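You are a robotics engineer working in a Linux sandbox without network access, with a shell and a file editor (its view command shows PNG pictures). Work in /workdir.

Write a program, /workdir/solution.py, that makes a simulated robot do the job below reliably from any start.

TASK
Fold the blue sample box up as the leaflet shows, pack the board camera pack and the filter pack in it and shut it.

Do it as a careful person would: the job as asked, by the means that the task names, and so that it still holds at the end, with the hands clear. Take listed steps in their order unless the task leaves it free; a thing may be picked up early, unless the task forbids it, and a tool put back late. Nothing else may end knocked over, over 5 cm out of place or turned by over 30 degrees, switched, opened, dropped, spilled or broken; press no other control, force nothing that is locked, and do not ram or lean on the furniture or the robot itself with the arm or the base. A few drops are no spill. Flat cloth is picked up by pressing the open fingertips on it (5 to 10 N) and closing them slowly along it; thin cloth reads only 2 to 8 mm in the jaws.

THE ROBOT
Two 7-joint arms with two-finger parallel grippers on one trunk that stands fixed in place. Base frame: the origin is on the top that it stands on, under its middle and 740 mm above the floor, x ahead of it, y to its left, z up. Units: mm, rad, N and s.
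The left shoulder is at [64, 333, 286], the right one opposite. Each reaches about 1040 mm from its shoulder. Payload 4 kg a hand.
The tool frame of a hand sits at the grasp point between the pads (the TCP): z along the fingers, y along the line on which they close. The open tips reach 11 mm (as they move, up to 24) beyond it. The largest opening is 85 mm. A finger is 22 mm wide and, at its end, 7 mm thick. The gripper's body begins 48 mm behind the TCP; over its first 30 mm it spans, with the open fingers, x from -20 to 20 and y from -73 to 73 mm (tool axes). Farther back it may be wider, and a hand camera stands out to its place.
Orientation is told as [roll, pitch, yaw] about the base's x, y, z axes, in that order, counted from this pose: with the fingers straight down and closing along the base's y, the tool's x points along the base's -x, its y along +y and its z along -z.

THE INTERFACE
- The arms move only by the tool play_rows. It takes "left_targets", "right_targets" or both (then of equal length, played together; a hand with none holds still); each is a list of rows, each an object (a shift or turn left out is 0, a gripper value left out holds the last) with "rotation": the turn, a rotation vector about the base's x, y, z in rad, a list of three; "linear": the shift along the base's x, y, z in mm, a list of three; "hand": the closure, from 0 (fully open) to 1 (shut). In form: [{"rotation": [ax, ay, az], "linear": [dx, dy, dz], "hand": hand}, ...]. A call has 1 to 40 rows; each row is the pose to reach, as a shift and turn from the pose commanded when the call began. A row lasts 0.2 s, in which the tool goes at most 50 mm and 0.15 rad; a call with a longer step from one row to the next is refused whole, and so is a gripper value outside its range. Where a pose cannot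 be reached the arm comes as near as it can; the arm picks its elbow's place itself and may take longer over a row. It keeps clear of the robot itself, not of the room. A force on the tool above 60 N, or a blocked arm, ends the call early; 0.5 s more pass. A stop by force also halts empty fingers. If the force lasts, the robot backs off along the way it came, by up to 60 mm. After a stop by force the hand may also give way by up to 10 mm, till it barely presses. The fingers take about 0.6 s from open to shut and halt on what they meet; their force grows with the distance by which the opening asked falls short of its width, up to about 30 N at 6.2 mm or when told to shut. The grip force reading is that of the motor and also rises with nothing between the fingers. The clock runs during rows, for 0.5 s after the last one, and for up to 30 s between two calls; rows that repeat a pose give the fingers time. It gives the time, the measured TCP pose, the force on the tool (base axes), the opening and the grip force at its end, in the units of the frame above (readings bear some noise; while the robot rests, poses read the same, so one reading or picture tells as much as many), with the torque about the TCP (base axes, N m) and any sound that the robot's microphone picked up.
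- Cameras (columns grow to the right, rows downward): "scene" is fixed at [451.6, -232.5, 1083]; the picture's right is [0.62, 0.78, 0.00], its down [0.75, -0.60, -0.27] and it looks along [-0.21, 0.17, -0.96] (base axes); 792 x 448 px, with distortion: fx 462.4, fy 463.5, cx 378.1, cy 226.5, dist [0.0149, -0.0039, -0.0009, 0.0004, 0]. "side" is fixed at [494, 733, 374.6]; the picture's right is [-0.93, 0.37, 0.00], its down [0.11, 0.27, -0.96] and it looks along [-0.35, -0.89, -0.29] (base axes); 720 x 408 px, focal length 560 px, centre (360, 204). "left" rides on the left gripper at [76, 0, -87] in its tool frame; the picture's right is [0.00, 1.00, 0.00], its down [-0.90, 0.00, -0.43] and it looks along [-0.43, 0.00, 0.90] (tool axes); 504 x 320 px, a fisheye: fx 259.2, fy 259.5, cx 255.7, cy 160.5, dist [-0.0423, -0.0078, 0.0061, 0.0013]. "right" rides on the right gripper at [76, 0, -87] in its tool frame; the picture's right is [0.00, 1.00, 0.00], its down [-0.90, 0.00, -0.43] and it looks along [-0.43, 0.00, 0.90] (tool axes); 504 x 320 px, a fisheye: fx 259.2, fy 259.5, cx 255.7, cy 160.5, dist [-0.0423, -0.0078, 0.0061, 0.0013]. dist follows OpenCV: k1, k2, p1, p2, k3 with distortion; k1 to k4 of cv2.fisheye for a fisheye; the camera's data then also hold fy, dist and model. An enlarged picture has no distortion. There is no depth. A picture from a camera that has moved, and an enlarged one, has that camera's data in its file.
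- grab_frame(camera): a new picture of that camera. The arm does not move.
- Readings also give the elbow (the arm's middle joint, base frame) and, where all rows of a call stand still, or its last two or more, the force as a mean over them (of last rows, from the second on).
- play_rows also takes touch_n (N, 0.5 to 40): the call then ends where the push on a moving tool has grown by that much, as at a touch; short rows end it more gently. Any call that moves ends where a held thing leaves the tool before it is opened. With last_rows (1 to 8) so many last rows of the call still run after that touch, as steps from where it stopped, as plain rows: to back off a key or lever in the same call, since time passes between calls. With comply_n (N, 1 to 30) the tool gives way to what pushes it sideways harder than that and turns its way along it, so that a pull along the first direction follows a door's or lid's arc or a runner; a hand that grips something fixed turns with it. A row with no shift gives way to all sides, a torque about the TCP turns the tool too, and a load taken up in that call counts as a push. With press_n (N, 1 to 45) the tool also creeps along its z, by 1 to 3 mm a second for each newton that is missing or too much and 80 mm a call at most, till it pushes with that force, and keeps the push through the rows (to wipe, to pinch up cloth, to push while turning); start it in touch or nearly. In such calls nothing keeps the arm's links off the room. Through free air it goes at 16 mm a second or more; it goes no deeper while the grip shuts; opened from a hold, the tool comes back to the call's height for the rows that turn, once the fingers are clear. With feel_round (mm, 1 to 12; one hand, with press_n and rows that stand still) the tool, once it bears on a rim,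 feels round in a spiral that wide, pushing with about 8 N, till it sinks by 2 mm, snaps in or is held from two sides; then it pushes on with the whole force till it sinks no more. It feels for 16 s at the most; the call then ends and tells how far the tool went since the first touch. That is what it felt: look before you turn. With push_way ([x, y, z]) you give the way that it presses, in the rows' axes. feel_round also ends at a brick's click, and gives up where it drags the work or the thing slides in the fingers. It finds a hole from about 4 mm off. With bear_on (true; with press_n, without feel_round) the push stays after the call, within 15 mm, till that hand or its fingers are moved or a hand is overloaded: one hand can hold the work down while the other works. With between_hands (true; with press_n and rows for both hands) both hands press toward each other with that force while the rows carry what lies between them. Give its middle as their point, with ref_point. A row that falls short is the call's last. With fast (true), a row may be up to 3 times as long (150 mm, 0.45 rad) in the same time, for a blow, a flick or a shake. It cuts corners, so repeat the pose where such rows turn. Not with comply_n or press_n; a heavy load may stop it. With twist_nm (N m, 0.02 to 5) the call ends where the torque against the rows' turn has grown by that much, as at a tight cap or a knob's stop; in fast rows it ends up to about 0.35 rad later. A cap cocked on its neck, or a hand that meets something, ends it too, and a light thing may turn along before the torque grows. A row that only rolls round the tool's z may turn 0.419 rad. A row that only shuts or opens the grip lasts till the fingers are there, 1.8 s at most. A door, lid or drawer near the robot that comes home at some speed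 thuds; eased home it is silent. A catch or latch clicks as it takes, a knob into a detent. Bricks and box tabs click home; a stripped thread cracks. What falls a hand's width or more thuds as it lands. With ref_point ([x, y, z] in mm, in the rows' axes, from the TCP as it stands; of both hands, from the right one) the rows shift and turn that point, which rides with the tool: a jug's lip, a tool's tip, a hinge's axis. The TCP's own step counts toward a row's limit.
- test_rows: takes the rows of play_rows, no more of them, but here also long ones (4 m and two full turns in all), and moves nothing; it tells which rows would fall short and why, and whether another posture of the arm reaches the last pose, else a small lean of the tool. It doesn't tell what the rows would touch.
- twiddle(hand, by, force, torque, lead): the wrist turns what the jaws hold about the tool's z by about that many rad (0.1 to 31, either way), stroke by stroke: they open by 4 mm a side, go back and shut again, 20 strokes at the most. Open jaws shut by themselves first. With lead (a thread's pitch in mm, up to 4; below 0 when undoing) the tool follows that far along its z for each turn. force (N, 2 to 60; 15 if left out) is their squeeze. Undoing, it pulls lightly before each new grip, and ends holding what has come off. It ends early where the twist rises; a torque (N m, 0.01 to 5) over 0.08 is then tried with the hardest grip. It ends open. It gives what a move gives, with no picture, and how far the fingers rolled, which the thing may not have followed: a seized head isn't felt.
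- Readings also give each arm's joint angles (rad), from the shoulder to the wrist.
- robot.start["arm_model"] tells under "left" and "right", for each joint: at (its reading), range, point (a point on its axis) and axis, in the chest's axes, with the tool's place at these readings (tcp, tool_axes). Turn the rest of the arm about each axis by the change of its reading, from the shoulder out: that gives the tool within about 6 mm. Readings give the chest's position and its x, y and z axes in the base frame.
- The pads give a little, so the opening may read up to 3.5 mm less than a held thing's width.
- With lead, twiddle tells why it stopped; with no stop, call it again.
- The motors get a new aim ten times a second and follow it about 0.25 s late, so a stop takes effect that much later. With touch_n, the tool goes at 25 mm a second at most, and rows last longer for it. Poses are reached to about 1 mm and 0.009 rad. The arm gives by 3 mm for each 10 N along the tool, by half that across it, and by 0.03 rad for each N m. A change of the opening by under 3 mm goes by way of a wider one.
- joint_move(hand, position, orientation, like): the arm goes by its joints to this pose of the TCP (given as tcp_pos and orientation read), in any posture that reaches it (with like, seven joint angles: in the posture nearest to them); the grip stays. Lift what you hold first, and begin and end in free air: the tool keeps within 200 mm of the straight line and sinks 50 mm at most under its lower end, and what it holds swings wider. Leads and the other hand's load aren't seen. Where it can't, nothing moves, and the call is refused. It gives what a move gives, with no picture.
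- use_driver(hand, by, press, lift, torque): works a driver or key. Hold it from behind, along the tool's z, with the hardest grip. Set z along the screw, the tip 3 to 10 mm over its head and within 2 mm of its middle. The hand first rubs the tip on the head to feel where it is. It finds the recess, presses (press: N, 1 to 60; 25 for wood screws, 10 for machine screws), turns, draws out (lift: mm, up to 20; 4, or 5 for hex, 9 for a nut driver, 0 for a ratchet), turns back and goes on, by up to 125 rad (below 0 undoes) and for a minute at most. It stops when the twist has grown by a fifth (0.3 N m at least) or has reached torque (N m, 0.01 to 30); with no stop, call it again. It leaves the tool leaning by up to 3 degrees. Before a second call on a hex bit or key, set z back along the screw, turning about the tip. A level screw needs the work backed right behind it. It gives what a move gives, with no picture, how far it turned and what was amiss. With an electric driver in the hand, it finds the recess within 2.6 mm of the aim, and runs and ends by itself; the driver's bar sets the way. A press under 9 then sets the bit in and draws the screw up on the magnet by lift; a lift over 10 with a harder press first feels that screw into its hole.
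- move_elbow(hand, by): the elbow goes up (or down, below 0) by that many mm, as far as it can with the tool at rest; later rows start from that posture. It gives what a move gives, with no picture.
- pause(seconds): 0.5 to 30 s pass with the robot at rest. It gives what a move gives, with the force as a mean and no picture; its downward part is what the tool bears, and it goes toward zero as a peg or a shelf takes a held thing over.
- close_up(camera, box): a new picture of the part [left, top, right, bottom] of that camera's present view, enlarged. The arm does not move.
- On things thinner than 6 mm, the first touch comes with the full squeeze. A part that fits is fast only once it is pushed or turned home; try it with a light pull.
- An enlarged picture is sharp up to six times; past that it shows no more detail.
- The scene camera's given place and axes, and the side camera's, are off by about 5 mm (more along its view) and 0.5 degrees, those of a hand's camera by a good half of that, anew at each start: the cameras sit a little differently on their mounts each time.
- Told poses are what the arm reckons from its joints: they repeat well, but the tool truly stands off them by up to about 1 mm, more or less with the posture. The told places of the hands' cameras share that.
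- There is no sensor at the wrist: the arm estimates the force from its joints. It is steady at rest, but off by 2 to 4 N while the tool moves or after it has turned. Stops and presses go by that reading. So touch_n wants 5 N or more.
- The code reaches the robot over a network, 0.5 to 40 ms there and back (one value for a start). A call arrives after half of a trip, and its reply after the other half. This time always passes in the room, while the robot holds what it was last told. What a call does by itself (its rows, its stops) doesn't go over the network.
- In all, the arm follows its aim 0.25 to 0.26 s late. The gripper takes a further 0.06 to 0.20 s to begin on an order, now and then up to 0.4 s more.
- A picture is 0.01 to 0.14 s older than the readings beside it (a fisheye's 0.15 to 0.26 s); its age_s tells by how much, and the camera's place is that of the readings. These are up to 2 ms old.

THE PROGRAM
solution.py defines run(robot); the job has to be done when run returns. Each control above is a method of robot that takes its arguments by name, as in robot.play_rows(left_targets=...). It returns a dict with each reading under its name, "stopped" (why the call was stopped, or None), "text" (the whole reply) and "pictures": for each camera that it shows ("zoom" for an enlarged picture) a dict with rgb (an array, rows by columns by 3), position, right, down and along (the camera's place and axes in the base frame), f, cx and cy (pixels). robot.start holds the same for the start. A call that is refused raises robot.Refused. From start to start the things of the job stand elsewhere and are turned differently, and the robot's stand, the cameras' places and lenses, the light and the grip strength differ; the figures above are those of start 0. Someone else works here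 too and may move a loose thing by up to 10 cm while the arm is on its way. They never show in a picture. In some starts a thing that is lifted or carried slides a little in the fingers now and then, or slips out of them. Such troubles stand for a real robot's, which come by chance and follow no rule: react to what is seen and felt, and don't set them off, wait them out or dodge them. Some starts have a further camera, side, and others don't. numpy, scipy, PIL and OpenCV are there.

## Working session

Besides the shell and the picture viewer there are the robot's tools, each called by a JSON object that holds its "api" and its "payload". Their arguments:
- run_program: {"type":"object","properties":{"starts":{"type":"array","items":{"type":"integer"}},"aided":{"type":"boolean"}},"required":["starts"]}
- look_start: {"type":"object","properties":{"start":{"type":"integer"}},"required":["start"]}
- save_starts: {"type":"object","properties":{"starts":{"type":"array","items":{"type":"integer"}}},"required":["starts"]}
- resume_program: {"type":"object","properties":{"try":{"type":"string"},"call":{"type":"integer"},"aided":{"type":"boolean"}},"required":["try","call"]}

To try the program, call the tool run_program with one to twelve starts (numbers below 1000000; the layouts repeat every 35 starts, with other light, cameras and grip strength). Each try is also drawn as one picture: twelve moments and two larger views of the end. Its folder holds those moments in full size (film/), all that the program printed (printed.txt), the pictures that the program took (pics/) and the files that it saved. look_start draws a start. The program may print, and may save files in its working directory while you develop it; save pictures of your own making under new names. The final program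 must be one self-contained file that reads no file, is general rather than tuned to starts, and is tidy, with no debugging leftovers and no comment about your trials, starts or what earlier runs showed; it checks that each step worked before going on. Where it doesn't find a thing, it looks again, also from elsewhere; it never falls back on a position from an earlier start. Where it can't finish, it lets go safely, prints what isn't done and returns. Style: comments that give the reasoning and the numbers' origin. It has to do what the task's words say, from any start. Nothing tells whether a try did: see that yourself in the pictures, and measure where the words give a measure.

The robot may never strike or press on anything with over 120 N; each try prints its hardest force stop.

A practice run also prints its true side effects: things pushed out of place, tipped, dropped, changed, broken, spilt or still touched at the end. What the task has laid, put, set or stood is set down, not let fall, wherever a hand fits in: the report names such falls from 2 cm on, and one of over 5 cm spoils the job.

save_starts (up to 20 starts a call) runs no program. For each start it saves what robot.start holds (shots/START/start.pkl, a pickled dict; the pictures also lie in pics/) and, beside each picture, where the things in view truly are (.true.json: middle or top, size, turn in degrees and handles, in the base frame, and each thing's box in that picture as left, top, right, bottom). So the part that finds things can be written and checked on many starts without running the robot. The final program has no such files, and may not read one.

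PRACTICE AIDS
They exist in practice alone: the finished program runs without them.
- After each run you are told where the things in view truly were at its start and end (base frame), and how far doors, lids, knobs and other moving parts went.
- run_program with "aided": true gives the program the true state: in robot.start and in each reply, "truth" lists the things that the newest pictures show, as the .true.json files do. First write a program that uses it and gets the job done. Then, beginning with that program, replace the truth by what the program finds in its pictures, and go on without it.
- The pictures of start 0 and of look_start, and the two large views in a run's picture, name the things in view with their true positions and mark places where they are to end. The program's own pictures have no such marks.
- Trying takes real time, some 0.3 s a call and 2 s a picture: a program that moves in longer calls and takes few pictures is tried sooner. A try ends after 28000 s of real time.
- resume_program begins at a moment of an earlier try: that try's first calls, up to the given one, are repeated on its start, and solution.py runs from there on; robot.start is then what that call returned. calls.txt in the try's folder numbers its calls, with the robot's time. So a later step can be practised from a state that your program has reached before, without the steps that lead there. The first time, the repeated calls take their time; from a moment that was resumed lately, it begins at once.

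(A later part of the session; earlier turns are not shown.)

View /workdir/dev/a.png

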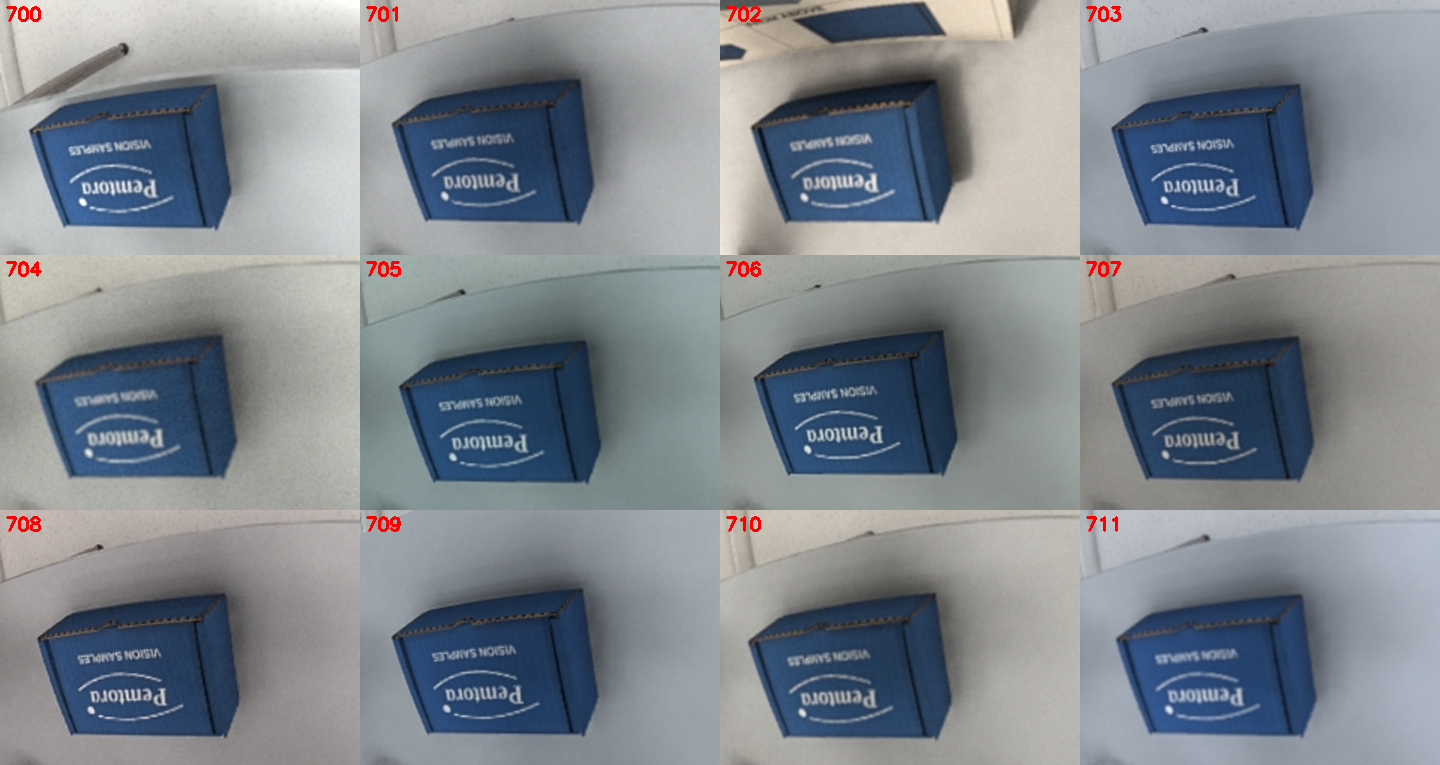

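View /workdir/runs/060_start702/film.png

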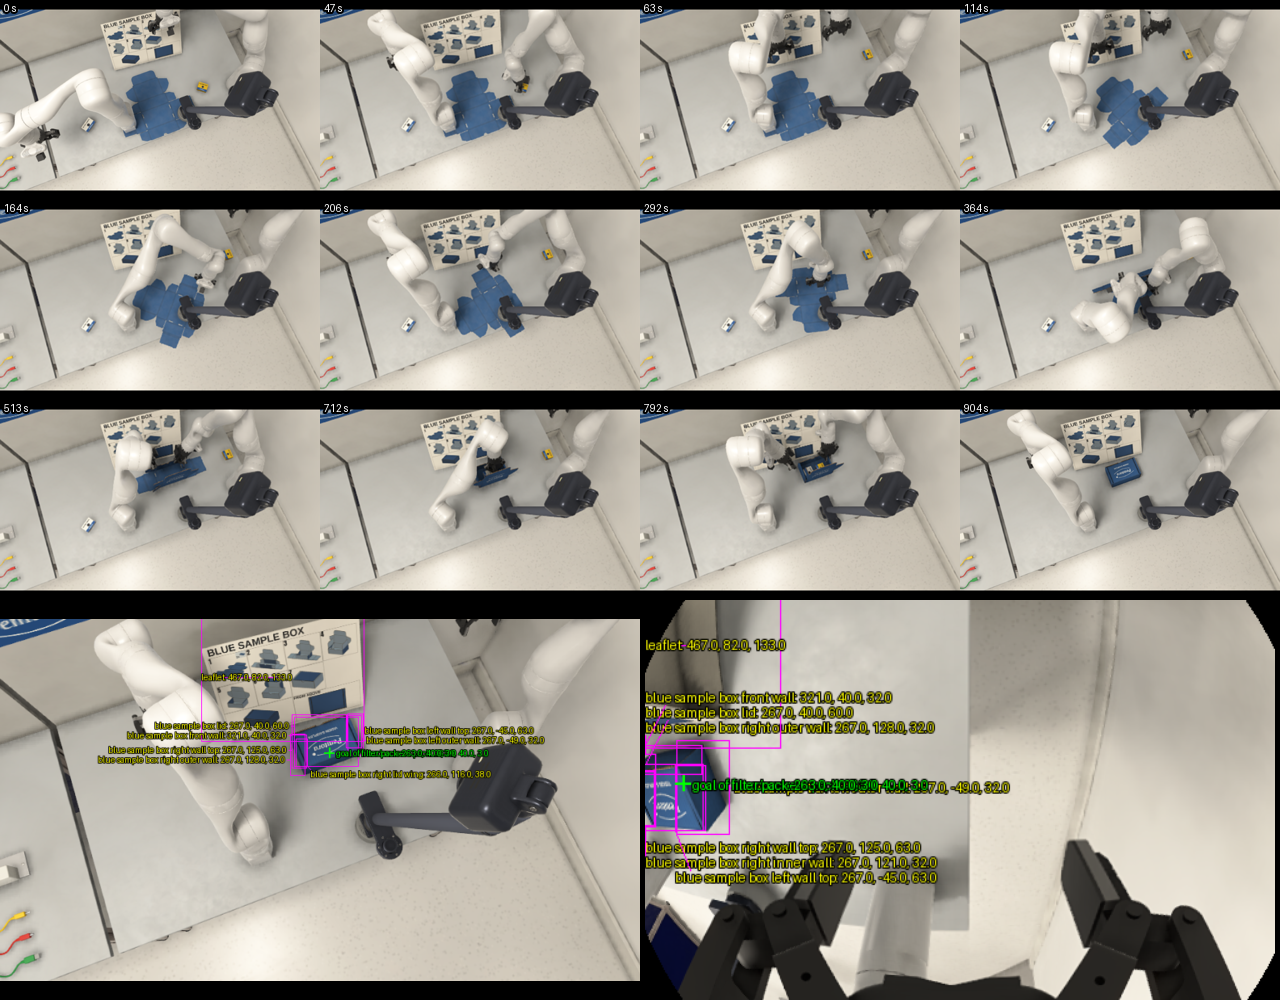

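{"api": "run_program", "payload": {"starts": [712,713,714,715,716,717,718,719,720,721,722,723], "aided": false}}

```text
start 712: the program ran to its end; ended at 832 s after 421 calls; force stops 0; side effects: none; picture: runs/061_start712/film.png
truly, at the start (base frame, mm): blue sample box middle [235.0, -97.0, 2.0], turned 63.0 degrees; board camera pack middle [201.0, -406.0, 10.0], turned 30.0 degrees; blue sample box inside top [232.0, -96.0, 3.0], turned 63.0 degrees; filter pack middle [183.0, 307.0, 9.0], turned 131.0 degrees; blue sample box right front ear middle [358.0, -38.0, 2.0], turned to -0.0 degrees (shut 90.0, open 0.0); blue sample box right inner wall middle [319.0, 69.0, 2.0], turned to 0.0 degrees (shut 90.0, open 0.0); blue sample box right wall top middle [304.0, 39.0, 2.0], turned to 0.0 degrees (shut 90.0, open 0.0); blue sample box right outer wall middle [289.0, 9.0, 2.0], turned to -0.0 degrees (shut 90.0, open 0.0); blue sample box front wall middle [310.0, -135.0, 2.0], turned to 0.0 degrees (shut 90.0, open 0.0); blue sample box right back ear middle [210.0, 37.0, 2.0], turned to 0.0 degrees (shut 90.0, open 0.0); blue sample box back wall middle [160.0, -59.0, 2.0], turned to -0.0 degrees (shut 90.0, open 0.0); blue sample box left front ear middle [261.0, -232.0, 2.0], turned to -0.0 degrees (shut 90.0, open 0.0); blue sample box right lid wing middle [130.0, 67.0, 2.0], turned to 0.0 degrees (shut 90.0, open 0.0)
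truly, at the end (base frame, mm): blue sample box middle [266.0, 41.0, 2.0], turned 90.0 degrees; board camera pack middle [260.0, 81.0, 13.0], turned 1.0 degrees; blue sample box inside top [262.0, 41.0, 3.0], turned 90.0 degrees; filter pack middle [261.0, 10.0, 12.0], turned -179.0 degrees; blue sample box right wall top middle [266.0, 126.0, 62.0], turned to 91.9 degrees (shut 90.0, open 0.0); blue sample box right front ear middle [297.0, 126.0, 31.0], turned to 89.5 degrees (shut 90.0, open 0.0); blue sample box right outer wall middle [266.0, 129.0, 32.0], turned to 89.5 degrees (shut 90.0, open 0.0); blue sample box right inner wall middle [266.0, 122.0, 32.0], turned to 87.4 degrees (shut 90.0, open 0.0); blue sample box right lid wing middle [265.0, 116.0, 38.0], turned to 94.5 degrees (shut 90.0, open 0.0); blue sample box right back ear middle [237.0, 126.0, 30.0], turned to 89.5 degrees (shut 90.0, open 0.0); blue sample box left wall top middle [266.0, -45.0, 63.0], turned to 89.9 degrees (shut 90.0, open 0.0); blue sample box lid middle [266.0, 41.0, 60.0], turned to 91.3 degrees (shut 90.0, open 0.0); blue sample box left front ear middle [297.0, -45.0, 31.0], turned to 89.5 degrees (shut 90.0, open 0.0); blue sample box front wall middle [321.0, 41.0, 32.0], turned to 89.1 degrees (shut 90.0, open 0.0); blue sample box tuck flap middle [318.0, 41.0, 31.0], turned to 88.3 degrees (shut 90.0, open 0.0); blue sample box left outer wall middle [266.0, -48.0, 32.0], turned to 89.5 degrees (shut 90.0, open 0.0)
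truly, parts that move: blue sample box right front ear turns from 90 (shut) to 0 (open) degrees: -0 at the start, -22 to 148.2 on the way, 89.5 at the end; blue sample box right inner wall turns from 90 (shut) to 0 (open) degrees: 0 at the start, 0 to 109.4 on the way, 87.4 at the end; blue sample box right wall top turns from 90 (shut) to 0 (open) degrees: 0 at the start, 0 to 98.7 on the way, 91.9 at the end; blue sample box right outer wall turns from 90 (shut) to 0 (open) degrees: -0 at the start, -0.3 to 90.4 on the way, 89.5 at the end; blue sample box front wall turns from 90 (shut) to 0 (open) degrees: 0 at the start, -8.2 to 146.2 on the way, 89.1 at the end; blue sample box right back ear turns from 90 (shut) to 0 (open) degrees: 0 at the start, -45.1 to 145.2 on the way, 89.5 at the end; blue sample box back wall turns from 90 (shut) to 0 (open) degrees: -0 at the start, -0 to 152.7 on the way, 86.6 at the end; blue sample box left front ear turns from 90 (shut) to 0 (open) degrees: -0 at the start, -22 to 146.7 on the way, 89.5 at the end
Setback: the right hand lost its hold
Setback: the left hand did not get hold of the filter pack
The box is folded, packed and shut.

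start 713: the program ran to its end; ended at 852 s after 427 calls; force stops 0; side effects: none; picture: runs/061_start713/film.png
truly, at the start (base frame, mm): blue sample box middle [174.0, -100.0, 2.0], turned 85.0 degrees; board camera pack middle [60.0, -530.0, 10.0], turned -166.0 degrees; blue sample box inside top [170.0, -99.0, 3.0], turned 85.0 degrees; filter pack middle [208.0, 199.0, 9.0], turned 174.0 degrees; blue sample box front wall middle [258.0, -107.0, 2.0], turned to 0.0 degrees (shut 90.0, open 0.0); blue sample box right front ear middle [266.0, 2.0, 2.0], turned to -0.0 degrees (shut 90.0, open 0.0)
truly, at the end (base frame, mm): blue sample box middle [265.0, 39.0, 2.0], turned 90.0 degrees; board camera pack middle [260.0, 82.0, 13.0], turned 1.0 degrees; blue sample box inside top [261.0, 39.0, 3.0], turned 90.0 degrees; filter pack middle [260.0, 10.0, 12.0], turned 179.0 degrees; blue sample box right wall top middle [266.0, 125.0, 63.0], turned to 90.8 degrees (shut 90.0, open 0.0); blue sample box right front ear middle [296.0, 124.0, 31.0], turned to 89.5 degrees (shut 90.0, open 0.0); blue sample box right outer wall middle [266.0, 128.0, 32.0], turned to 89.5 degrees (shut 90.0, open 0.0); blue sample box right inner wall middle [266.0, 121.0, 32.0], turned to 88.6 degrees (shut 90.0, open 0.0); blue sample box right lid wing middle [265.0, 115.0, 38.0], turned to 93.0 degrees (shut 90.0, open 0.0); blue sample box right back ear middle [236.0, 125.0, 30.0], turned to 89.5 degrees (shut 90.0, open 0.0); blue sample box left wall top middle [265.0, -46.0, 62.0], turned to 91.7 degrees (shut 90.0, open 0.0); blue sample box lid middle [265.0, 39.0, 60.0], turned to 91.1 degrees (shut 90.0, open 0.0); blue sample box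 left front ear middle [296.0, -46.0, 31.0], turned to 89.5 degrees (shut 90.0, open 0.0); blue sample box front wall middle [320.0, 39.0, 32.0], turned to 89.1 degrees (shut 90.0, open 0.0); blue sample box left outer wall middle [265.0, -49.0, 32.0], turned to 89.6 degrees (shut 90.0, open 0.0); blue sample box tuck flap middle [317.0, 39.0, 31.0], turned to 88.5 degrees (shut 90.0, open 0.0)
truly, parts that move: blue sample box front wall turns from 90 (shut) to 0 (open) degrees: 0 at the start, -8.6 to 146.5 on the way, 89.1 at the end; blue sample box right front ear turns from 90 (shut) to 0 (open) degrees: -0 at the start, -22.7 to 149.3 on the way, 89.5 at the end; blue sample box right inner wall turns from 90 (shut) to 0 (open) degrees: 0 at the start, 0 to 109.2 on the way, 88.6 at the end; blue sample box left front ear turns from 90 (shut) to 0 (open) degrees: -0 at the start, -22.7 to 151 on the way, 89.5 at the end; blue sample box left inner wall turns from 90 (shut) to 0 (open) degrees: 0 at the start, 0 to 109.7 on the way, 87.7 at the end; blue sample box left wall top turns from 90 (shut) to 0 (open) degrees: 0 at the start, -0.3 to 98.6 on the way, 91.7 at the end; blue sample box left outer wall turns from 90 (shut) to 0 (open) degrees: -0 at the start, -1.1 to 90.4 on the way, 89.6 at the end; blue sample box left back ear turns from 90 (shut) to 0 (open) degrees: 0 at the start, -44 to 142.6 on the way, 89.5 at the end
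Setback: the left hand cannot reach its place
Setback: the left hand did not get hold of a wall of the box
Setback: the right hand lost its hold
The box is folded, packed and shut.

start 714: the program ran to its end; ended at 694 s after 330 calls; force stops 0; side effects: none; picture: runs/061_start714/film.png
truly, at the start (base frame, mm): blue sample box middle [246.0, -61.0, 2.0], turned 97.0 degrees; board camera pack middle [309.0, -397.0, 10.0], turned -74.0 degrees; blue sample box inside top [243.0, -62.0, 3.0], turned 97.0 degrees; filter pack middle [165.0, 350.0, 9.0], turned 75.0 degrees; blue sample box right front ear middle [315.0, 57.0, 2.0], turned to -0.0 degrees (shut 90.0, open 0.0); blue sample box left inner wall middle [270.0, -246.0, 2.0], turned to 0.0 degrees (shut 90.0, open 0.0); blue sample box left front ear middle [343.0, -159.0, 2.0], turned to -0.0 degrees (shut 90.0, open 0.0); blue sample box left wall top middle [266.0, -213.0, 2.0], turned to 0.0 degrees (shut 90.0, open 0.0); blue sample box front wall middle [330.0, -51.0, 2.0], turned to 0.0 degrees (shut 90.0, open 0.0); blue sample box left outer wall middle [261.0, -179.0, 2.0], turned to -0.0 degrees (shut 90.0, open 0.0); blue sample box right wall top middle [227.0, 90.0, 2.0], turned to 0.0 degrees (shut 90.0, open 0.0); blue sample box right outer wall middle [231.0, 57.0, 2.0], turned to -0.0 degrees (shut 90.0, open 0.0); blue sample box right inner wall middle [223.0, 123.0, 2.0], turned to 0.0 degrees (shut 90.0, open 0.0); blue sample box left back ear middle [178.0, -180.0, 2.0], turned to 0.0 degrees (shut 90.0, open 0.0); blue sample box right back ear middle [150.0, 36.0, 2.0], turned to 0.0 degrees (shut 90.0, open 0.0); blue sample box back wall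 middle [162.0, -72.0, 2.0], turned to -0.0 degrees (shut 90.0, open 0.0)
truly, at the end (base frame, mm): blue sample box middle [267.0, 39.0, 2.0], turned 90.0 degrees; board camera pack middle [260.0, 80.0, 13.0], turned 4.0 degrees; blue sample box inside top [263.0, 39.0, 3.0], turned 90.0 degrees; filter pack middle [261.0, 10.0, 12.0], turned -180.0 degrees; blue sample box right wall top middle [267.0, 124.0, 63.0], turned to 90.4 degrees (shut 90.0, open 0.0); blue sample box right front ear middle [298.0, 124.0, 31.0], turned to 89.5 degrees (shut 90.0, open 0.0); blue sample box right outer wall middle [267.0, 128.0, 32.0], turned to 89.5 degrees (shut 90.0, open 0.0); blue sample box right inner wall middle [267.0, 120.0, 33.0], turned to 88.9 degrees (shut 90.0, open 0.0); blue sample box right lid wing middle [266.0, 115.0, 38.0], turned to 93.5 degrees (shut 90.0, open 0.0); blue sample box right back ear middle [237.0, 124.0, 30.0], turned to 89.5 degrees (shut 90.0, open 0.0); blue sample box left wall top middle [267.0, -46.0, 63.0], turned to 89.9 degrees (shut 90.0, open 0.0); blue sample box lid middle [267.0, 39.0, 60.0], turned to 91.0 degrees (shut 90.0, open 0.0); blue sample box left front ear middle [298.0, -46.0, 31.0], turned to 89.5 degrees (shut 90.0, open 0.0); blue sample box left outer wall middle [267.0, -50.0, 32.0], turned to 89.5 degrees (shut 90.0, open 0.0); blue sample box front wall middle [321.0, 39.0, 32.0], turned to 89.1 degrees (shut 90.0, open 0.0); blue sample box tuck flap middle [318.0, 39.0, 31.0], turned to 88.5 degrees (shut 90.0, open 0.0)
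truly, parts that move: blue sample box right front ear turns from 90 (shut) to 0 (open) degrees: -0 at the start, -21.2 to 149.4 on the way, 89.5 at the end; blue sample box left inner wall turns from 90 (shut) to 0 (open) degrees: 0 at the start, 0 to 102.4 on the way, 89.4 at the end; blue sample box left front ear turns from 90 (shut) to 0 (open) degrees: -0 at the start, -21.2 to 148.3 on the way, 89.5 at the end; blue sample box left wall top turns from 90 (shut) to 0 (open) degrees: 0 at the start, -0.3 to 98.7 on the way, 89.9 at the end; blue sample box front wall turns from 90 (shut) to 0 (open) degrees: 0 at the start, -8.8 to 145.9 on the way, 89.1 at the end; blue sample box left outer wall turns from 90 (shut) to 0 (open) degrees: -0 at the start, -0.8 to 90.4 on the way, 89.5 at the end; blue sample box right wall top turns from 90 (shut) to 0 (open) degrees: 0 at the start, 0 to 97 on the way, 90.4 at the end; blue sample box right outer wall turns from 90 (shut) to 0 (open) degrees: -0 at the start, -0.2 to 90.4 on the way, 89.5 at the end
The box is folded, packed and shut.

start 715: the program ran to its end; ended at 757 s after 364 calls; force stops 0; side effects: none; picture: runs/061_start715/film.png
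truly, at the start (base frame, mm): blue sample box middle [195.0, -91.0, 2.0], turned 73.0 degrees; board camera pack middle [155.0, -405.0, 10.0], turned 148.0 degrees; blue sample box inside top [191.0, -90.0, 3.0], turned 73.0 degrees; filter pack middle [125.0, 147.0, 9.0], turned -168.0 degrees; blue sample box right front ear middle [306.0, -11.0, 2.0], turned to -0.0 degrees (shut 90.0, open 0.0); blue sample box front wall middle [276.0, -115.0, 2.0], turned to 0.0 degrees (shut 90.0, open 0.0); blue sample box right outer wall middle [230.0, 23.0, 2.0], turned to -0.0 degrees (shut 90.0, open 0.0); blue sample box right wall top middle [239.0, 55.0, 2.0], turned to 0.0 degrees (shut 90.0, open 0.0); blue sample box right inner wall middle [249.0, 87.0, 2.0], turned to 0.0 degrees (shut 90.0, open 0.0); blue sample box left front ear middle [244.0, -219.0, 2.0], turned to -0.0 degrees (shut 90.0, open 0.0); blue sample box right back ear middle [147.0, 37.0, 2.0], turned to 0.0 degrees (shut 90.0, open 0.0); blue sample box back wall middle [114.0, -67.0, 2.0], turned to -0.0 degrees (shut 90.0, open 0.0); blue sample box left outer wall middle [161.0, -205.0, 2.0], turned to -0.0 degrees (shut 90.0, open 0.0); blue sample box left wall top middle [151.0, -237.0, 2.0], turned to 0.0 degrees (shut 90.0, open 0.0); blue sample box left back ear middle [84.0, -171.0, 2.0], turned to 0.0 degrees (shut 90.0, open 0.0); blue sample box right lid wing middle [63.0, 53.0, 2.0], turned to 0.0 degrees (shut 90.0, open 0.0)
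truly, at the end (base frame, mm): blue sample box middle [268.0, 39.0, 2.0], turned 90.0 degrees; board camera pack middle [263.0, 80.0, 13.0], turned 179.0 degrees; blue sample box inside top [264.0, 39.0, 3.0], turned 90.0 degrees; filter pack middle [262.0, 7.0, 12.0], turned 179.0 degrees; blue sample box right wall top middle [269.0, 124.0, 63.0], turned to 91.0 degrees (shut 90.0, open 0.0); blue sample box right front ear middle [299.0, 124.0, 31.0], turned to 89.5 degrees (shut 90.0, open 0.0); blue sample box right outer wall middle [269.0, 128.0, 32.0], turned to 89.5 degrees (shut 90.0, open 0.0); blue sample box right inner wall middle [269.0, 121.0, 32.0], turned to 88.3 degrees (shut 90.0, open 0.0); blue sample box right lid wing middle [268.0, 115.0, 38.0], turned to 94.1 degrees (shut 90.0, open 0.0); blue sample box right back ear middle [239.0, 125.0, 30.0], turned to 89.5 degrees (shut 90.0, open 0.0); blue sample box left wall top middle [267.0, -46.0, 62.0], turned to 91.2 degrees (shut 90.0, open 0.0); blue sample box lid middle [268.0, 39.0, 60.0], turned to 91.3 degrees (shut 90.0, open 0.0); blue sample box left front ear middle [298.0, -46.0, 31.0], turned to 89.5 degrees (shut 90.0, open 0.0); blue sample box left outer wall middle [267.0, -49.0, 32.0], turned to 89.5 degrees (shut 90.0, open 0.0); blue sample box front wall middle [322.0, 39.0, 32.0], turned to 89.1 degrees (shut 90.0, open 0.0); blue sample box tuck flap middle [319.0, 39.0, 31.0], turned to 88.3 degrees (shut 90.0, open 0.0)
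truly, parts that move: blue sample box right front ear turns from 90 (shut) to 0 (open) degrees: -0 at the start, -19.3 to 147.8 on the way, 89.5 at the end; blue sample box front wall turns from 90 (shut) to 0 (open) degrees: 0 at the start, -8.7 to 145.2 on the way, 89.1 at the end; blue sample box right outer wall turns from 90 (shut) to 0 (open) degrees: -0 at the start, -0.4 to 90.4 on the way, 89.5 at the end; blue sample box right wall top turns from 90 (shut) to 0 (open) degrees: 0 at the start, 0 to 95.6 on the way, 91 at the end; blue sample box right inner wall turns from 90 (shut) to 0 (open) degrees: 0 at the start, 0 to 110.1 on the way, 88.3 at the end; blue sample box left front ear turns from 90 (shut) to 0 (open) degrees: -0 at the start, -19.3 to 146.2 on the way, 89.5 at the end; blue sample box right back ear turns from 90 (shut) to 0 (open) degrees: 0 at the start, -41.3 to 144.2 on the way, 89.5 at the end; blue sample box back wall turns from 90 (shut) to 0 (open) degrees: -0 at the start, -0 to 151.8 on the way, 86.1 at the end
The box is folded, packed and shut.

start 716: the program ran to its end; ended at 797 s after 388 calls; force stops 0; side effects: none; picture: runs/061_start716/film.png
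truly, at the start (base frame, mm): blue sample box middle [230.0, -105.0, 2.0], turned 110.0 degrees; board camera pack middle [189.0, -387.0, 10.0], turned 2.0 degrees; blue sample box inside top [226.0, -107.0, 3.0], turned 110.0 degrees; filter pack middle [230.0, 314.0, 9.0], turned -150.0 degrees; blue sample box left inner wall middle [295.0, -280.0, 2.0], turned to 0.0 degrees (shut 90.0, open 0.0); blue sample box left wall top middle [283.0, -249.0, 2.0], turned to 0.0 degrees (shut 90.0, open 0.0); blue sample box right front ear middle [270.0, 25.0, 2.0], turned to -0.0 degrees (shut 90.0, open 0.0); blue sample box left front ear middle [346.0, -178.0, 2.0], turned to -0.0 degrees (shut 90.0, open 0.0); blue sample box front wall middle [309.0, -76.0, 2.0], turned to 0.0 degrees (shut 90.0, open 0.0); blue sample box left outer wall middle [272.0, -217.0, 2.0], turned to -0.0 degrees (shut 90.0, open 0.0); blue sample box left back ear middle [190.0, -236.0, 2.0], turned to 0.0 degrees (shut 90.0, open 0.0)
truly, at the end (base frame, mm): blue sample box middle [266.0, 39.0, 2.0], turned 90.0 degrees; board camera pack middle [261.0, 80.0, 13.0], turned 1.0 degrees; blue sample box inside top [262.0, 39.0, 3.0], turned 90.0 degrees; filter pack middle [260.0, 7.0, 12.0], turned 180.0 degrees; blue sample box right wall top middle [266.0, 124.0, 62.0], turned to 91.3 degrees (shut 90.0, open 0.0); blue sample box right front ear middle [297.0, 124.0, 31.0], turned to 89.5 degrees (shut 90.0, open 0.0); blue sample box right outer wall middle [266.0, 127.0, 32.0], turned to 89.5 degrees (shut 90.0, open 0.0); blue sample box right inner wall middle [266.0, 120.0, 32.0], turned to 88.1 degrees (shut 90.0, open 0.0); blue sample box right lid wing middle [266.0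, 114.0, 38.0], turned to 95.1 degrees (shut 90.0, open 0.0); blue sample box right back ear middle [237.0, 124.0, 30.0], turned to 89.5 degrees (shut 90.0, open 0.0); blue sample box left wall top middle [266.0, -47.0, 62.0], turned to 92.3 degrees (shut 90.0, open 0.0); blue sample box lid middle [266.0, 39.0, 60.0], turned to 91.1 degrees (shut 90.0, open 0.0); blue sample box left front ear middle [297.0, -47.0, 31.0], turned to 89.5 degrees (shut 90.0, open 0.0); blue sample box left outer wall middle [266.0, -50.0, 32.0], turned to 89.6 degrees (shut 90.0, open 0.0); blue sample box front wall middle [321.0, 39.0, 32.0], turned to 89.1 degrees (shut 90.0, open 0.0); blue sample box tuck flap middle [318.0, 39.0, 31.0], turned to 88.5 degrees (shut 90.0, open 0.0)
truly, parts that move: blue sample box left inner wall turns from 90 (shut) to 0 (open) degrees: 0 at the start, 0 to 108.9 on the way, 87.1 at the end; blue sample box left wall top turns from 90 (shut) to 0 (open) degrees: 0 at the start, -0.3 to 98.7 on the way, 92.3 at the end; blue sample box right front ear turns from 90 (shut) to 0 (open) degrees: -0 at the start, -22.9 to 149.9 on the way, 89.5 at the end; blue sample box left front ear turns from 90 (shut) to 0 (open) degrees: -0 at the start, -22.9 to 146.9 on the way, 89.5 at the end; blue sample box front wall turns from 90 (shut) to 0 (open) degrees: 0 at the start, -8.7 to 146.5 on the way, 89.1 at the end; blue sample box left outer wall turns from 90 (shut) to 0 (open) degrees: -0 at the start, -0.7 to 90.4 on the way, 89.6 at the end; blue sample box left back ear turns from 90 (shut) to 0 (open) degrees: 0 at the start, -39.9 to 142.2 on the way, 89.5 at the end; blue sample box left lid wing turns from 90 (shut) to 0 (open) degrees: 0 at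 the start, -0.1 to 161 on the way, 94.8 at the end
The box is folded, packed and shut.

start 717: the program ran to its end; ended at 691 s after 331 calls; force stops 0; side effects: none; picture: runs/061_start717/film.png
truly, at the start (base frame, mm): blue sample box middle [149.0, 5.0, 2.0], turned 90.0 degrees; board camera pack middle [224.0, -381.0, 10.0], turned -150.0 degrees; blue sample box inside top [145.0, 5.0, 3.0], turned 90.0 degrees; filter pack middle [228.0, 278.0, 9.0], turned 23.0 degrees; blue sample box right front ear middle [232.0, 113.0, 2.0], turned to -0.0 degrees (shut 90.0, open 0.0); blue sample box front wall middle [233.0, 5.0, 2.0], turned to 0.0 degrees (shut 90.0, open 0.0); blue sample box left front ear middle [232.0, -104.0, 2.0], turned to -0.0 degrees (shut 90.0, open 0.0); blue sample box right inner wall middle [149.0, 191.0, 2.0], turned to 0.0 degrees (shut 90.0, open 0.0); blue sample box right wall top middle [149.0, 158.0, 2.0], turned to 0.0 degrees (shut 90.0, open 0.0); blue sample box right outer wall middle [149.0, 124.0, 2.0], turned to -0.0 degrees (shut 90.0, open 0.0)
truly, at the end (base frame, mm): blue sample box middle [267.0, 39.0, 2.0], turned 90.0 degrees; board camera pack middle [262.0, 82.0, 13.0], turned -180.0 degrees; blue sample box inside top [263.0, 39.0, 3.0], turned 90.0 degrees; filter pack middle [261.0, 9.0, 12.0], turned 0.0 degrees; blue sample box right wall top middle [267.0, 124.0, 63.0], turned to 90.3 degrees (shut 90.0, open 0.0); blue sample box right front ear middle [298.0, 124.0, 31.0], turned to 89.5 degrees (shut 90.0, open 0.0); blue sample box right outer wall middle [267.0, 128.0, 32.0], turned to 89.5 degrees (shut 90.0, open 0.0); blue sample box right inner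 wall middle [267.0, 121.0, 33.0], turned to 89.0 degrees (shut 90.0, open 0.0); blue sample box right lid wing middle [266.0, 115.0, 38.0], turned to 93.7 degrees (shut 90.0, open 0.0); blue sample box right back ear middle [238.0, 124.0, 30.0], turned to 89.5 degrees (shut 90.0, open 0.0); blue sample box left wall top middle [267.0, -46.0, 62.0], turned to 91.9 degrees (shut 90.0, open 0.0); blue sample box lid middle [267.0, 39.0, 60.0], turned to 91.3 degrees (shut 90.0, open 0.0); blue sample box left front ear middle [298.0, -46.0, 31.0], turned to 89.5 degrees (shut 90.0, open 0.0); blue sample box front wall middle [322.0, 39.0, 32.0], turned to 89.1 degrees (shut 90.0, open 0.0); blue sample box tuck flap middle [319.0, 39.0, 31.0], turned to 88.3 degrees (shut 90.0, open 0.0); blue sample box left outer wall middle [267.0, -49.0, 32.0], turned to 89.6 degrees (shut 90.0, open 0.0)
truly, parts that move: blue sample box right front ear turns from 90 (shut) to 0 (open) degrees: -0 at the start, -24.1 to 147.2 on the way, 89.5 at the end; blue sample box front wall turns from 90 (shut) to 0 (open) degrees: 0 at the start, -8.7 to 147 on the way, 89.1 at the end; blue sample box left front ear turns from 90 (shut) to 0 (open) degrees: -0 at the start, -24.1 to 148.5 on the way, 89.5 at the end; blue sample box right inner wall turns from 90 (shut) to 0 (open) degrees: 0 at the start, -0.1 to 109.1 on the way, 89 at the end; blue sample box right wall top turns from 90 (shut) to 0 (open) degrees: 0 at the start, -0.1 to 95.4 on the way, 90.3 at the end; blue sample box right outer wall turns from 90 (shut) to 0 (open) degrees: -0 at the start, -0.4 to 90.4 on the way, 89.5 at the end; blue sample box left inner wall turns from 90 (shut) to 0 (open) degrees: 0 at the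 start, -0.1 to 108.8 on the way, 87.4 at the end; blue sample box left wall top turns from 90 (shut) to 0 (open) degrees: 0 at the start, -0.2 to 98.7 on the way, 91.9 at the end
The box is folded, packed and shut.

start 718: the program ran to its end; ended at 695 s after 336 calls; force stops 0; side effects: none; picture: runs/061_start718/film.png
truly, at the start (base frame, mm): blue sample box middle [238.0, 76.0, 2.0], turned 89.0 degrees; board camera pack middle [183.0, -192.0, 10.0], turned 65.0 degrees; blue sample box inside top [234.0, 76.0, 3.0], turned 89.0 degrees; filter pack middle [275.0, 378.0, 9.0], turned -26.0 degrees; blue sample box left front ear middle [319.0, -34.0, 2.0], turned to -0.0 degrees (shut 90.0, open 0.0); blue sample box left outer wall middle [236.0, -43.0, 2.0], turned to -0.0 degrees (shut 90.0, open 0.0); blue sample box left wall top middle [236.0, -77.0, 2.0], turned to 0.0 degrees (shut 90.0, open 0.0); blue sample box front wall middle [322.0, 74.0, 2.0], turned to 0.0 degrees (shut 90.0, open 0.0); blue sample box left inner wall middle [235.0, -110.0, 2.0], turned to 0.0 degrees (shut 90.0, open 0.0); blue sample box right inner wall middle [241.0, 262.0, 2.0], turned to 0.0 degrees (shut 90.0, open 0.0); blue sample box right front ear middle [323.0, 183.0, 2.0], turned to -0.0 degrees (shut 90.0, open 0.0); blue sample box left back ear middle [153.0, -31.0, 2.0], turned to 0.0 degrees (shut 90.0, open 0.0); blue sample box right wall top middle [241.0, 229.0, 2.0], turned to 0.0 degrees (shut 90.0, open 0.0); blue sample box right outer wall middle [240.0, 195.0, 2.0], turned to -0.0 degrees (shut 90.0, open 0.0); blue sample box back wall middle [153.0, 77.0, 2.0], turned to -0.0 degrees (shut 90.0, open 0.0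); blue sample box left lid wing middle [69.0, -21.0, 2.0], turned to 0.0 degrees (shut 90.0, open 0.0)
truly, at the end (base frame, mm): blue sample box middle [268.0, 38.0, 2.0], turned 90.0 degrees; board camera pack middle [263.0, 81.0, 13.0], turned 1.0 degrees; blue sample box inside top [264.0, 38.0, 3.0], turned 90.0 degrees; filter pack middle [262.0, 9.0, 12.0], turned 0.0 degrees; blue sample box right wall top middle [268.0, 123.0, 63.0], turned to 84.7 degrees (shut 90.0, open 0.0); blue sample box right front ear middle [298.0, 123.0, 31.0], turned to 89.5 degrees (shut 90.0, open 0.0); blue sample box right outer wall middle [268.0, 126.0, 32.0], turned to 89.6 degrees (shut 90.0, open 0.0); blue sample box right inner wall middle [268.0, 119.0, 33.0], turned to 94.6 degrees (shut 90.0, open 0.0); blue sample box right lid wing middle [267.0, 114.0, 38.0], turned to 93.2 degrees (shut 90.0, open 0.0); blue sample box right back ear middle [238.0, 123.0, 30.0], turned to 89.5 degrees (shut 90.0, open 0.0); blue sample box left wall top middle [268.0, -47.0, 63.0], turned to 89.6 degrees (shut 90.0, open 0.0); blue sample box left front ear middle [298.0, -47.0, 31.0], turned to 89.5 degrees (shut 90.0, open 0.0); blue sample box lid middle [267.0, 38.0, 60.0], turned to 91.3 degrees (shut 90.0, open 0.0); blue sample box left outer wall middle [268.0, -51.0, 32.0], turned to 89.5 degrees (shut 90.0, open 0.0); blue sample box front wall middle [322.0, 38.0, 32.0], turned to 89.1 degrees (shut 90.0, open 0.0); blue sample box tuck flap middle [319.0, 38.0, 31.0], turned to 88.3 degrees (shut 90.0, open 0.0)
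truly, parts that move: blue sample box left front ear turns from 90 (shut) to 0 (open) degrees: -0 at the start, -21.1 to 148.5 on the way, 89.5 at the end; blue sample box left outer wall turns from 90 (shut) to 0 (open) degrees: -0 at the start, -0.8 to 90.4 on the way, 89.5 at the end; blue sample box left wall top turns from 90 (shut) to 0 (open) degrees: 0 at the start, -0.3 to 94.6 on the way, 89.6 at the end; blue sample box front wall turns from 90 (shut) to 0 (open) degrees: 0 at the start, -8.6 to 145.9 on the way, 89.1 at the end; blue sample box left inner wall turns from 90 (shut) to 0 (open) degrees: 0 at the start, 0 to 108.7 on the way, 89.7 at the end; blue sample box right inner wall turns from 90 (shut) to 0 (open) degrees: 0 at the start, 0 to 109.7 on the way, 94.6 at the end; blue sample box right front ear turns from 90 (shut) to 0 (open) degrees: -0 at the start, -21.1 to 148.5 on the way, 89.5 at the end; blue sample box left back ear turns from 90 (shut) to 0 (open) degrees: 0 at the start, -35.6 to 143.9 on the way, 89.5 at the end
The box is folded, packed and shut.

start 719: the program ran to its end; ended at 754 s after 370 calls; force stops 0; side effects: none; picture: runs/061_start719/film.png
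truly, at the start (base frame, mm): blue sample box middle [156.0, 26.0, 2.0], turned 58.0 degrees; board camera pack middle [193.0, -241.0, 10.0], turned -10.0 degrees; blue sample box inside top [152.0, 28.0, 3.0], turned 58.0 degrees; filter pack middle [154.0, 256.0, 9.0], turned -118.0 degrees; blue sample box right inner wall middle [256.0, 183.0, 2.0], turned to 0.0 degrees (shut 90.0, open 0.0); blue sample box front wall middle [227.0, -20.0, 2.0], turned to 0.0 degrees (shut 90.0, open 0.0); blue sample box right front ear middle [284.0, 73.0, 2.0], turned to -0.0 degrees (shut 90.0, open 0.0); blue sample box right wall top middle [238.0, 154.0, 2.0], turned to 0.0 degrees (shut 90.0, open 0.0); blue sample box left front ear middle [168.0, -111.0, 2.0], turned to -0.0 degrees (shut 90.0, open 0.0); blue sample box right outer wall middle [220.0, 126.0, 2.0], turned to -0.0 degrees (shut 90.0, open 0.0); blue sample box right back ear middle [144.0, 162.0, 2.0], turned to 0.0 degrees (shut 90.0, open 0.0); blue sample box left outer wall middle [92.0, -75.0, 2.0], turned to -0.0 degrees (shut 90.0, open 0.0); blue sample box left wall top middle [74.0, -103.0, 2.0], turned to 0.0 degrees (shut 90.0, open 0.0)
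truly, at the end (base frame, mm): blue sample box middle [267.0, 39.0, 2.0], turned 89.0 degrees; board camera pack middle [262.0, 81.0, 13.0], turned 0.0 degrees; blue sample box inside top [263.0, 39.0, 3.0], turned 89.0 degrees; filter pack middle [262.0, 8.0, 12.0], turned -1.0 degrees; blue sample box right wall top middle [269.0, 125.0, 62.0], turned to 91.4 degrees (shut 90.0, open 0.0); blue sample box right front ear middle [299.0, 124.0, 31.0], turned to 89.5 degrees (shut 90.0, open 0.0); blue sample box right outer wall middle [269.0, 128.0, 32.0], turned to 89.5 degrees (shut 90.0, open 0.0); blue sample box right inner wall middle [269.0, 121.0, 32.0], turned to 87.9 degrees (shut 90.0, open 0.0); blue sample box right lid wing middle [268.0, 115.0, 38.0], turned to 92.6 degrees (shut 90.0, open 0.0); blue sample box right back ear middle [239.0, 125.0, 30.0], turned to 89.5 degrees (shut 90.0, open 0.0); blue sample box left wall top middle [266.0, -46.0, 62.0], turned to 92.1 degrees (shut 90.0, open 0.0); blue sample box lid middle [267.0, 39.0, 60.0], turned to 91.3 degrees (shut 90.0, open 0.0); blue sample box left front ear middle [297.0, -46.0, 31.0], turned to 89.5 degrees (shut 90.0, open 0.0); blue sample box left outer wall middle [266.0, -49.0, 32.0], turned to 89.6 degrees (shut 90.0, open 0.0); blue sample box front wall middle [322.0, 39.0, 32.0], turned to 89.1 degrees (shut 90.0, open 0.0); blue sample box tuck flap middle [319.0, 39.0, 31.0], turned to 88.3 degrees (shut 90.0, open 0.0)
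truly, parts that move: blue sample box right inner wall turns from 90 (shut) to 0 (open) degrees: 0 at the start, 0 to 109.4 on the way, 87.9 at the end; blue sample box front wall turns from 90 (shut) to 0 (open) degrees: 0 at the start, -8.7 to 145.4 on the way, 89.1 at the end; blue sample box right front ear turns from 90 (shut) to 0 (open) degrees: -0 at the start, -19.9 to 148.2 on the way, 89.5 at the end; blue sample box right wall top turns from 90 (shut) to 0 (open) degrees: 0 at the start, 0 to 96.5 on the way, 91.4 at the end; blue sample box left front ear turns from 90 (shut) to 0 (open) degrees: -0 at the start, -19.9 to 148.2 on the way, 89.5 at the end; blue sample box right outer wall turns from 90 (shut) to 0 (open) degrees: -0 at the start, -0.2 to 90.4 on the way, 89.5 at the end; blue sample box right back ear turns from 90 (shut) to 0 (open) degrees: 0 at the start, -44.8 to 144.1 on the way, 89.5 at the end; blue sample box left outer wall turns from 90 (shut) to 0 (open) degrees: -0 at the start, -0.8 to 90.4 on the way, 89.6 at the end
The box is folded, packed and shut.

start 720: the program ran to its end; ended at 761 s after 365 calls; force stops 0; side effects: none; picture: runs/061_start720/film.png
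truly, at the start (base frame, mm): blue sample box middle [244.0, 33.0, 2.0], turned 76.0 degrees; board camera pack middle [133.0, -228.0, 10.0], turned -66.0 degrees; blue sample box inside top [240.0, 34.0, 3.0], turned 76.0 degrees; filter pack middle [157.0, 261.0, 9.0], turned -94.0 degrees; blue sample box left front ear middle [298.0, -93.0, 2.0], turned to -0.0 degrees (shut 90.0, open 0.0); blue sample box front wall middle [326.0, 12.0, 2.0], turned to 0.0 degrees (shut 90.0, open 0.0); blue sample box left outer wall middle [215.0, -82.0, 2.0], turned to -0.0 degrees (shut 90.0, open 0.0); blue sample box right inner wall middle [290.0, 213.0, 2.0], turned to 0.0 degrees (shut 90.0, open 0.0); blue sample box left wall top middle [206.0, -115.0, 2.0], turned to 0.0 degrees (shut 90.0, open 0.0); blue sample box left inner wall middle [198.0, -147.0, 2.0], turned to 0.0 degrees (shut 90.0, open 0.0); blue sample box right front ear middle [352.0, 118.0, 2.0], turned to -0.0 degrees (shut 90.0, open 0.0); blue sample box right wall top middle [282.0, 181.0, 2.0], turned to 0.0 degrees (shut 90.0, open 0.0); blue sample box right outer wall middle [274.0, 148.0, 2.0], turned to -0.0 degrees (shut 90.0, open 0.0); blue sample box left back ear middle [137.0, -52.0, 2.0], turned to 0.0 degrees (shut 90.0, open 0.0); blue sample box back wall middle [162.0, 54.0, 2.0], turned to -0.0 degrees (shut 90.0, open 0.0); blue sample box right back ear middle [191.0, 159.0, 2.0], turned to 0.0 degrees (shut 90.0, open 0.0)
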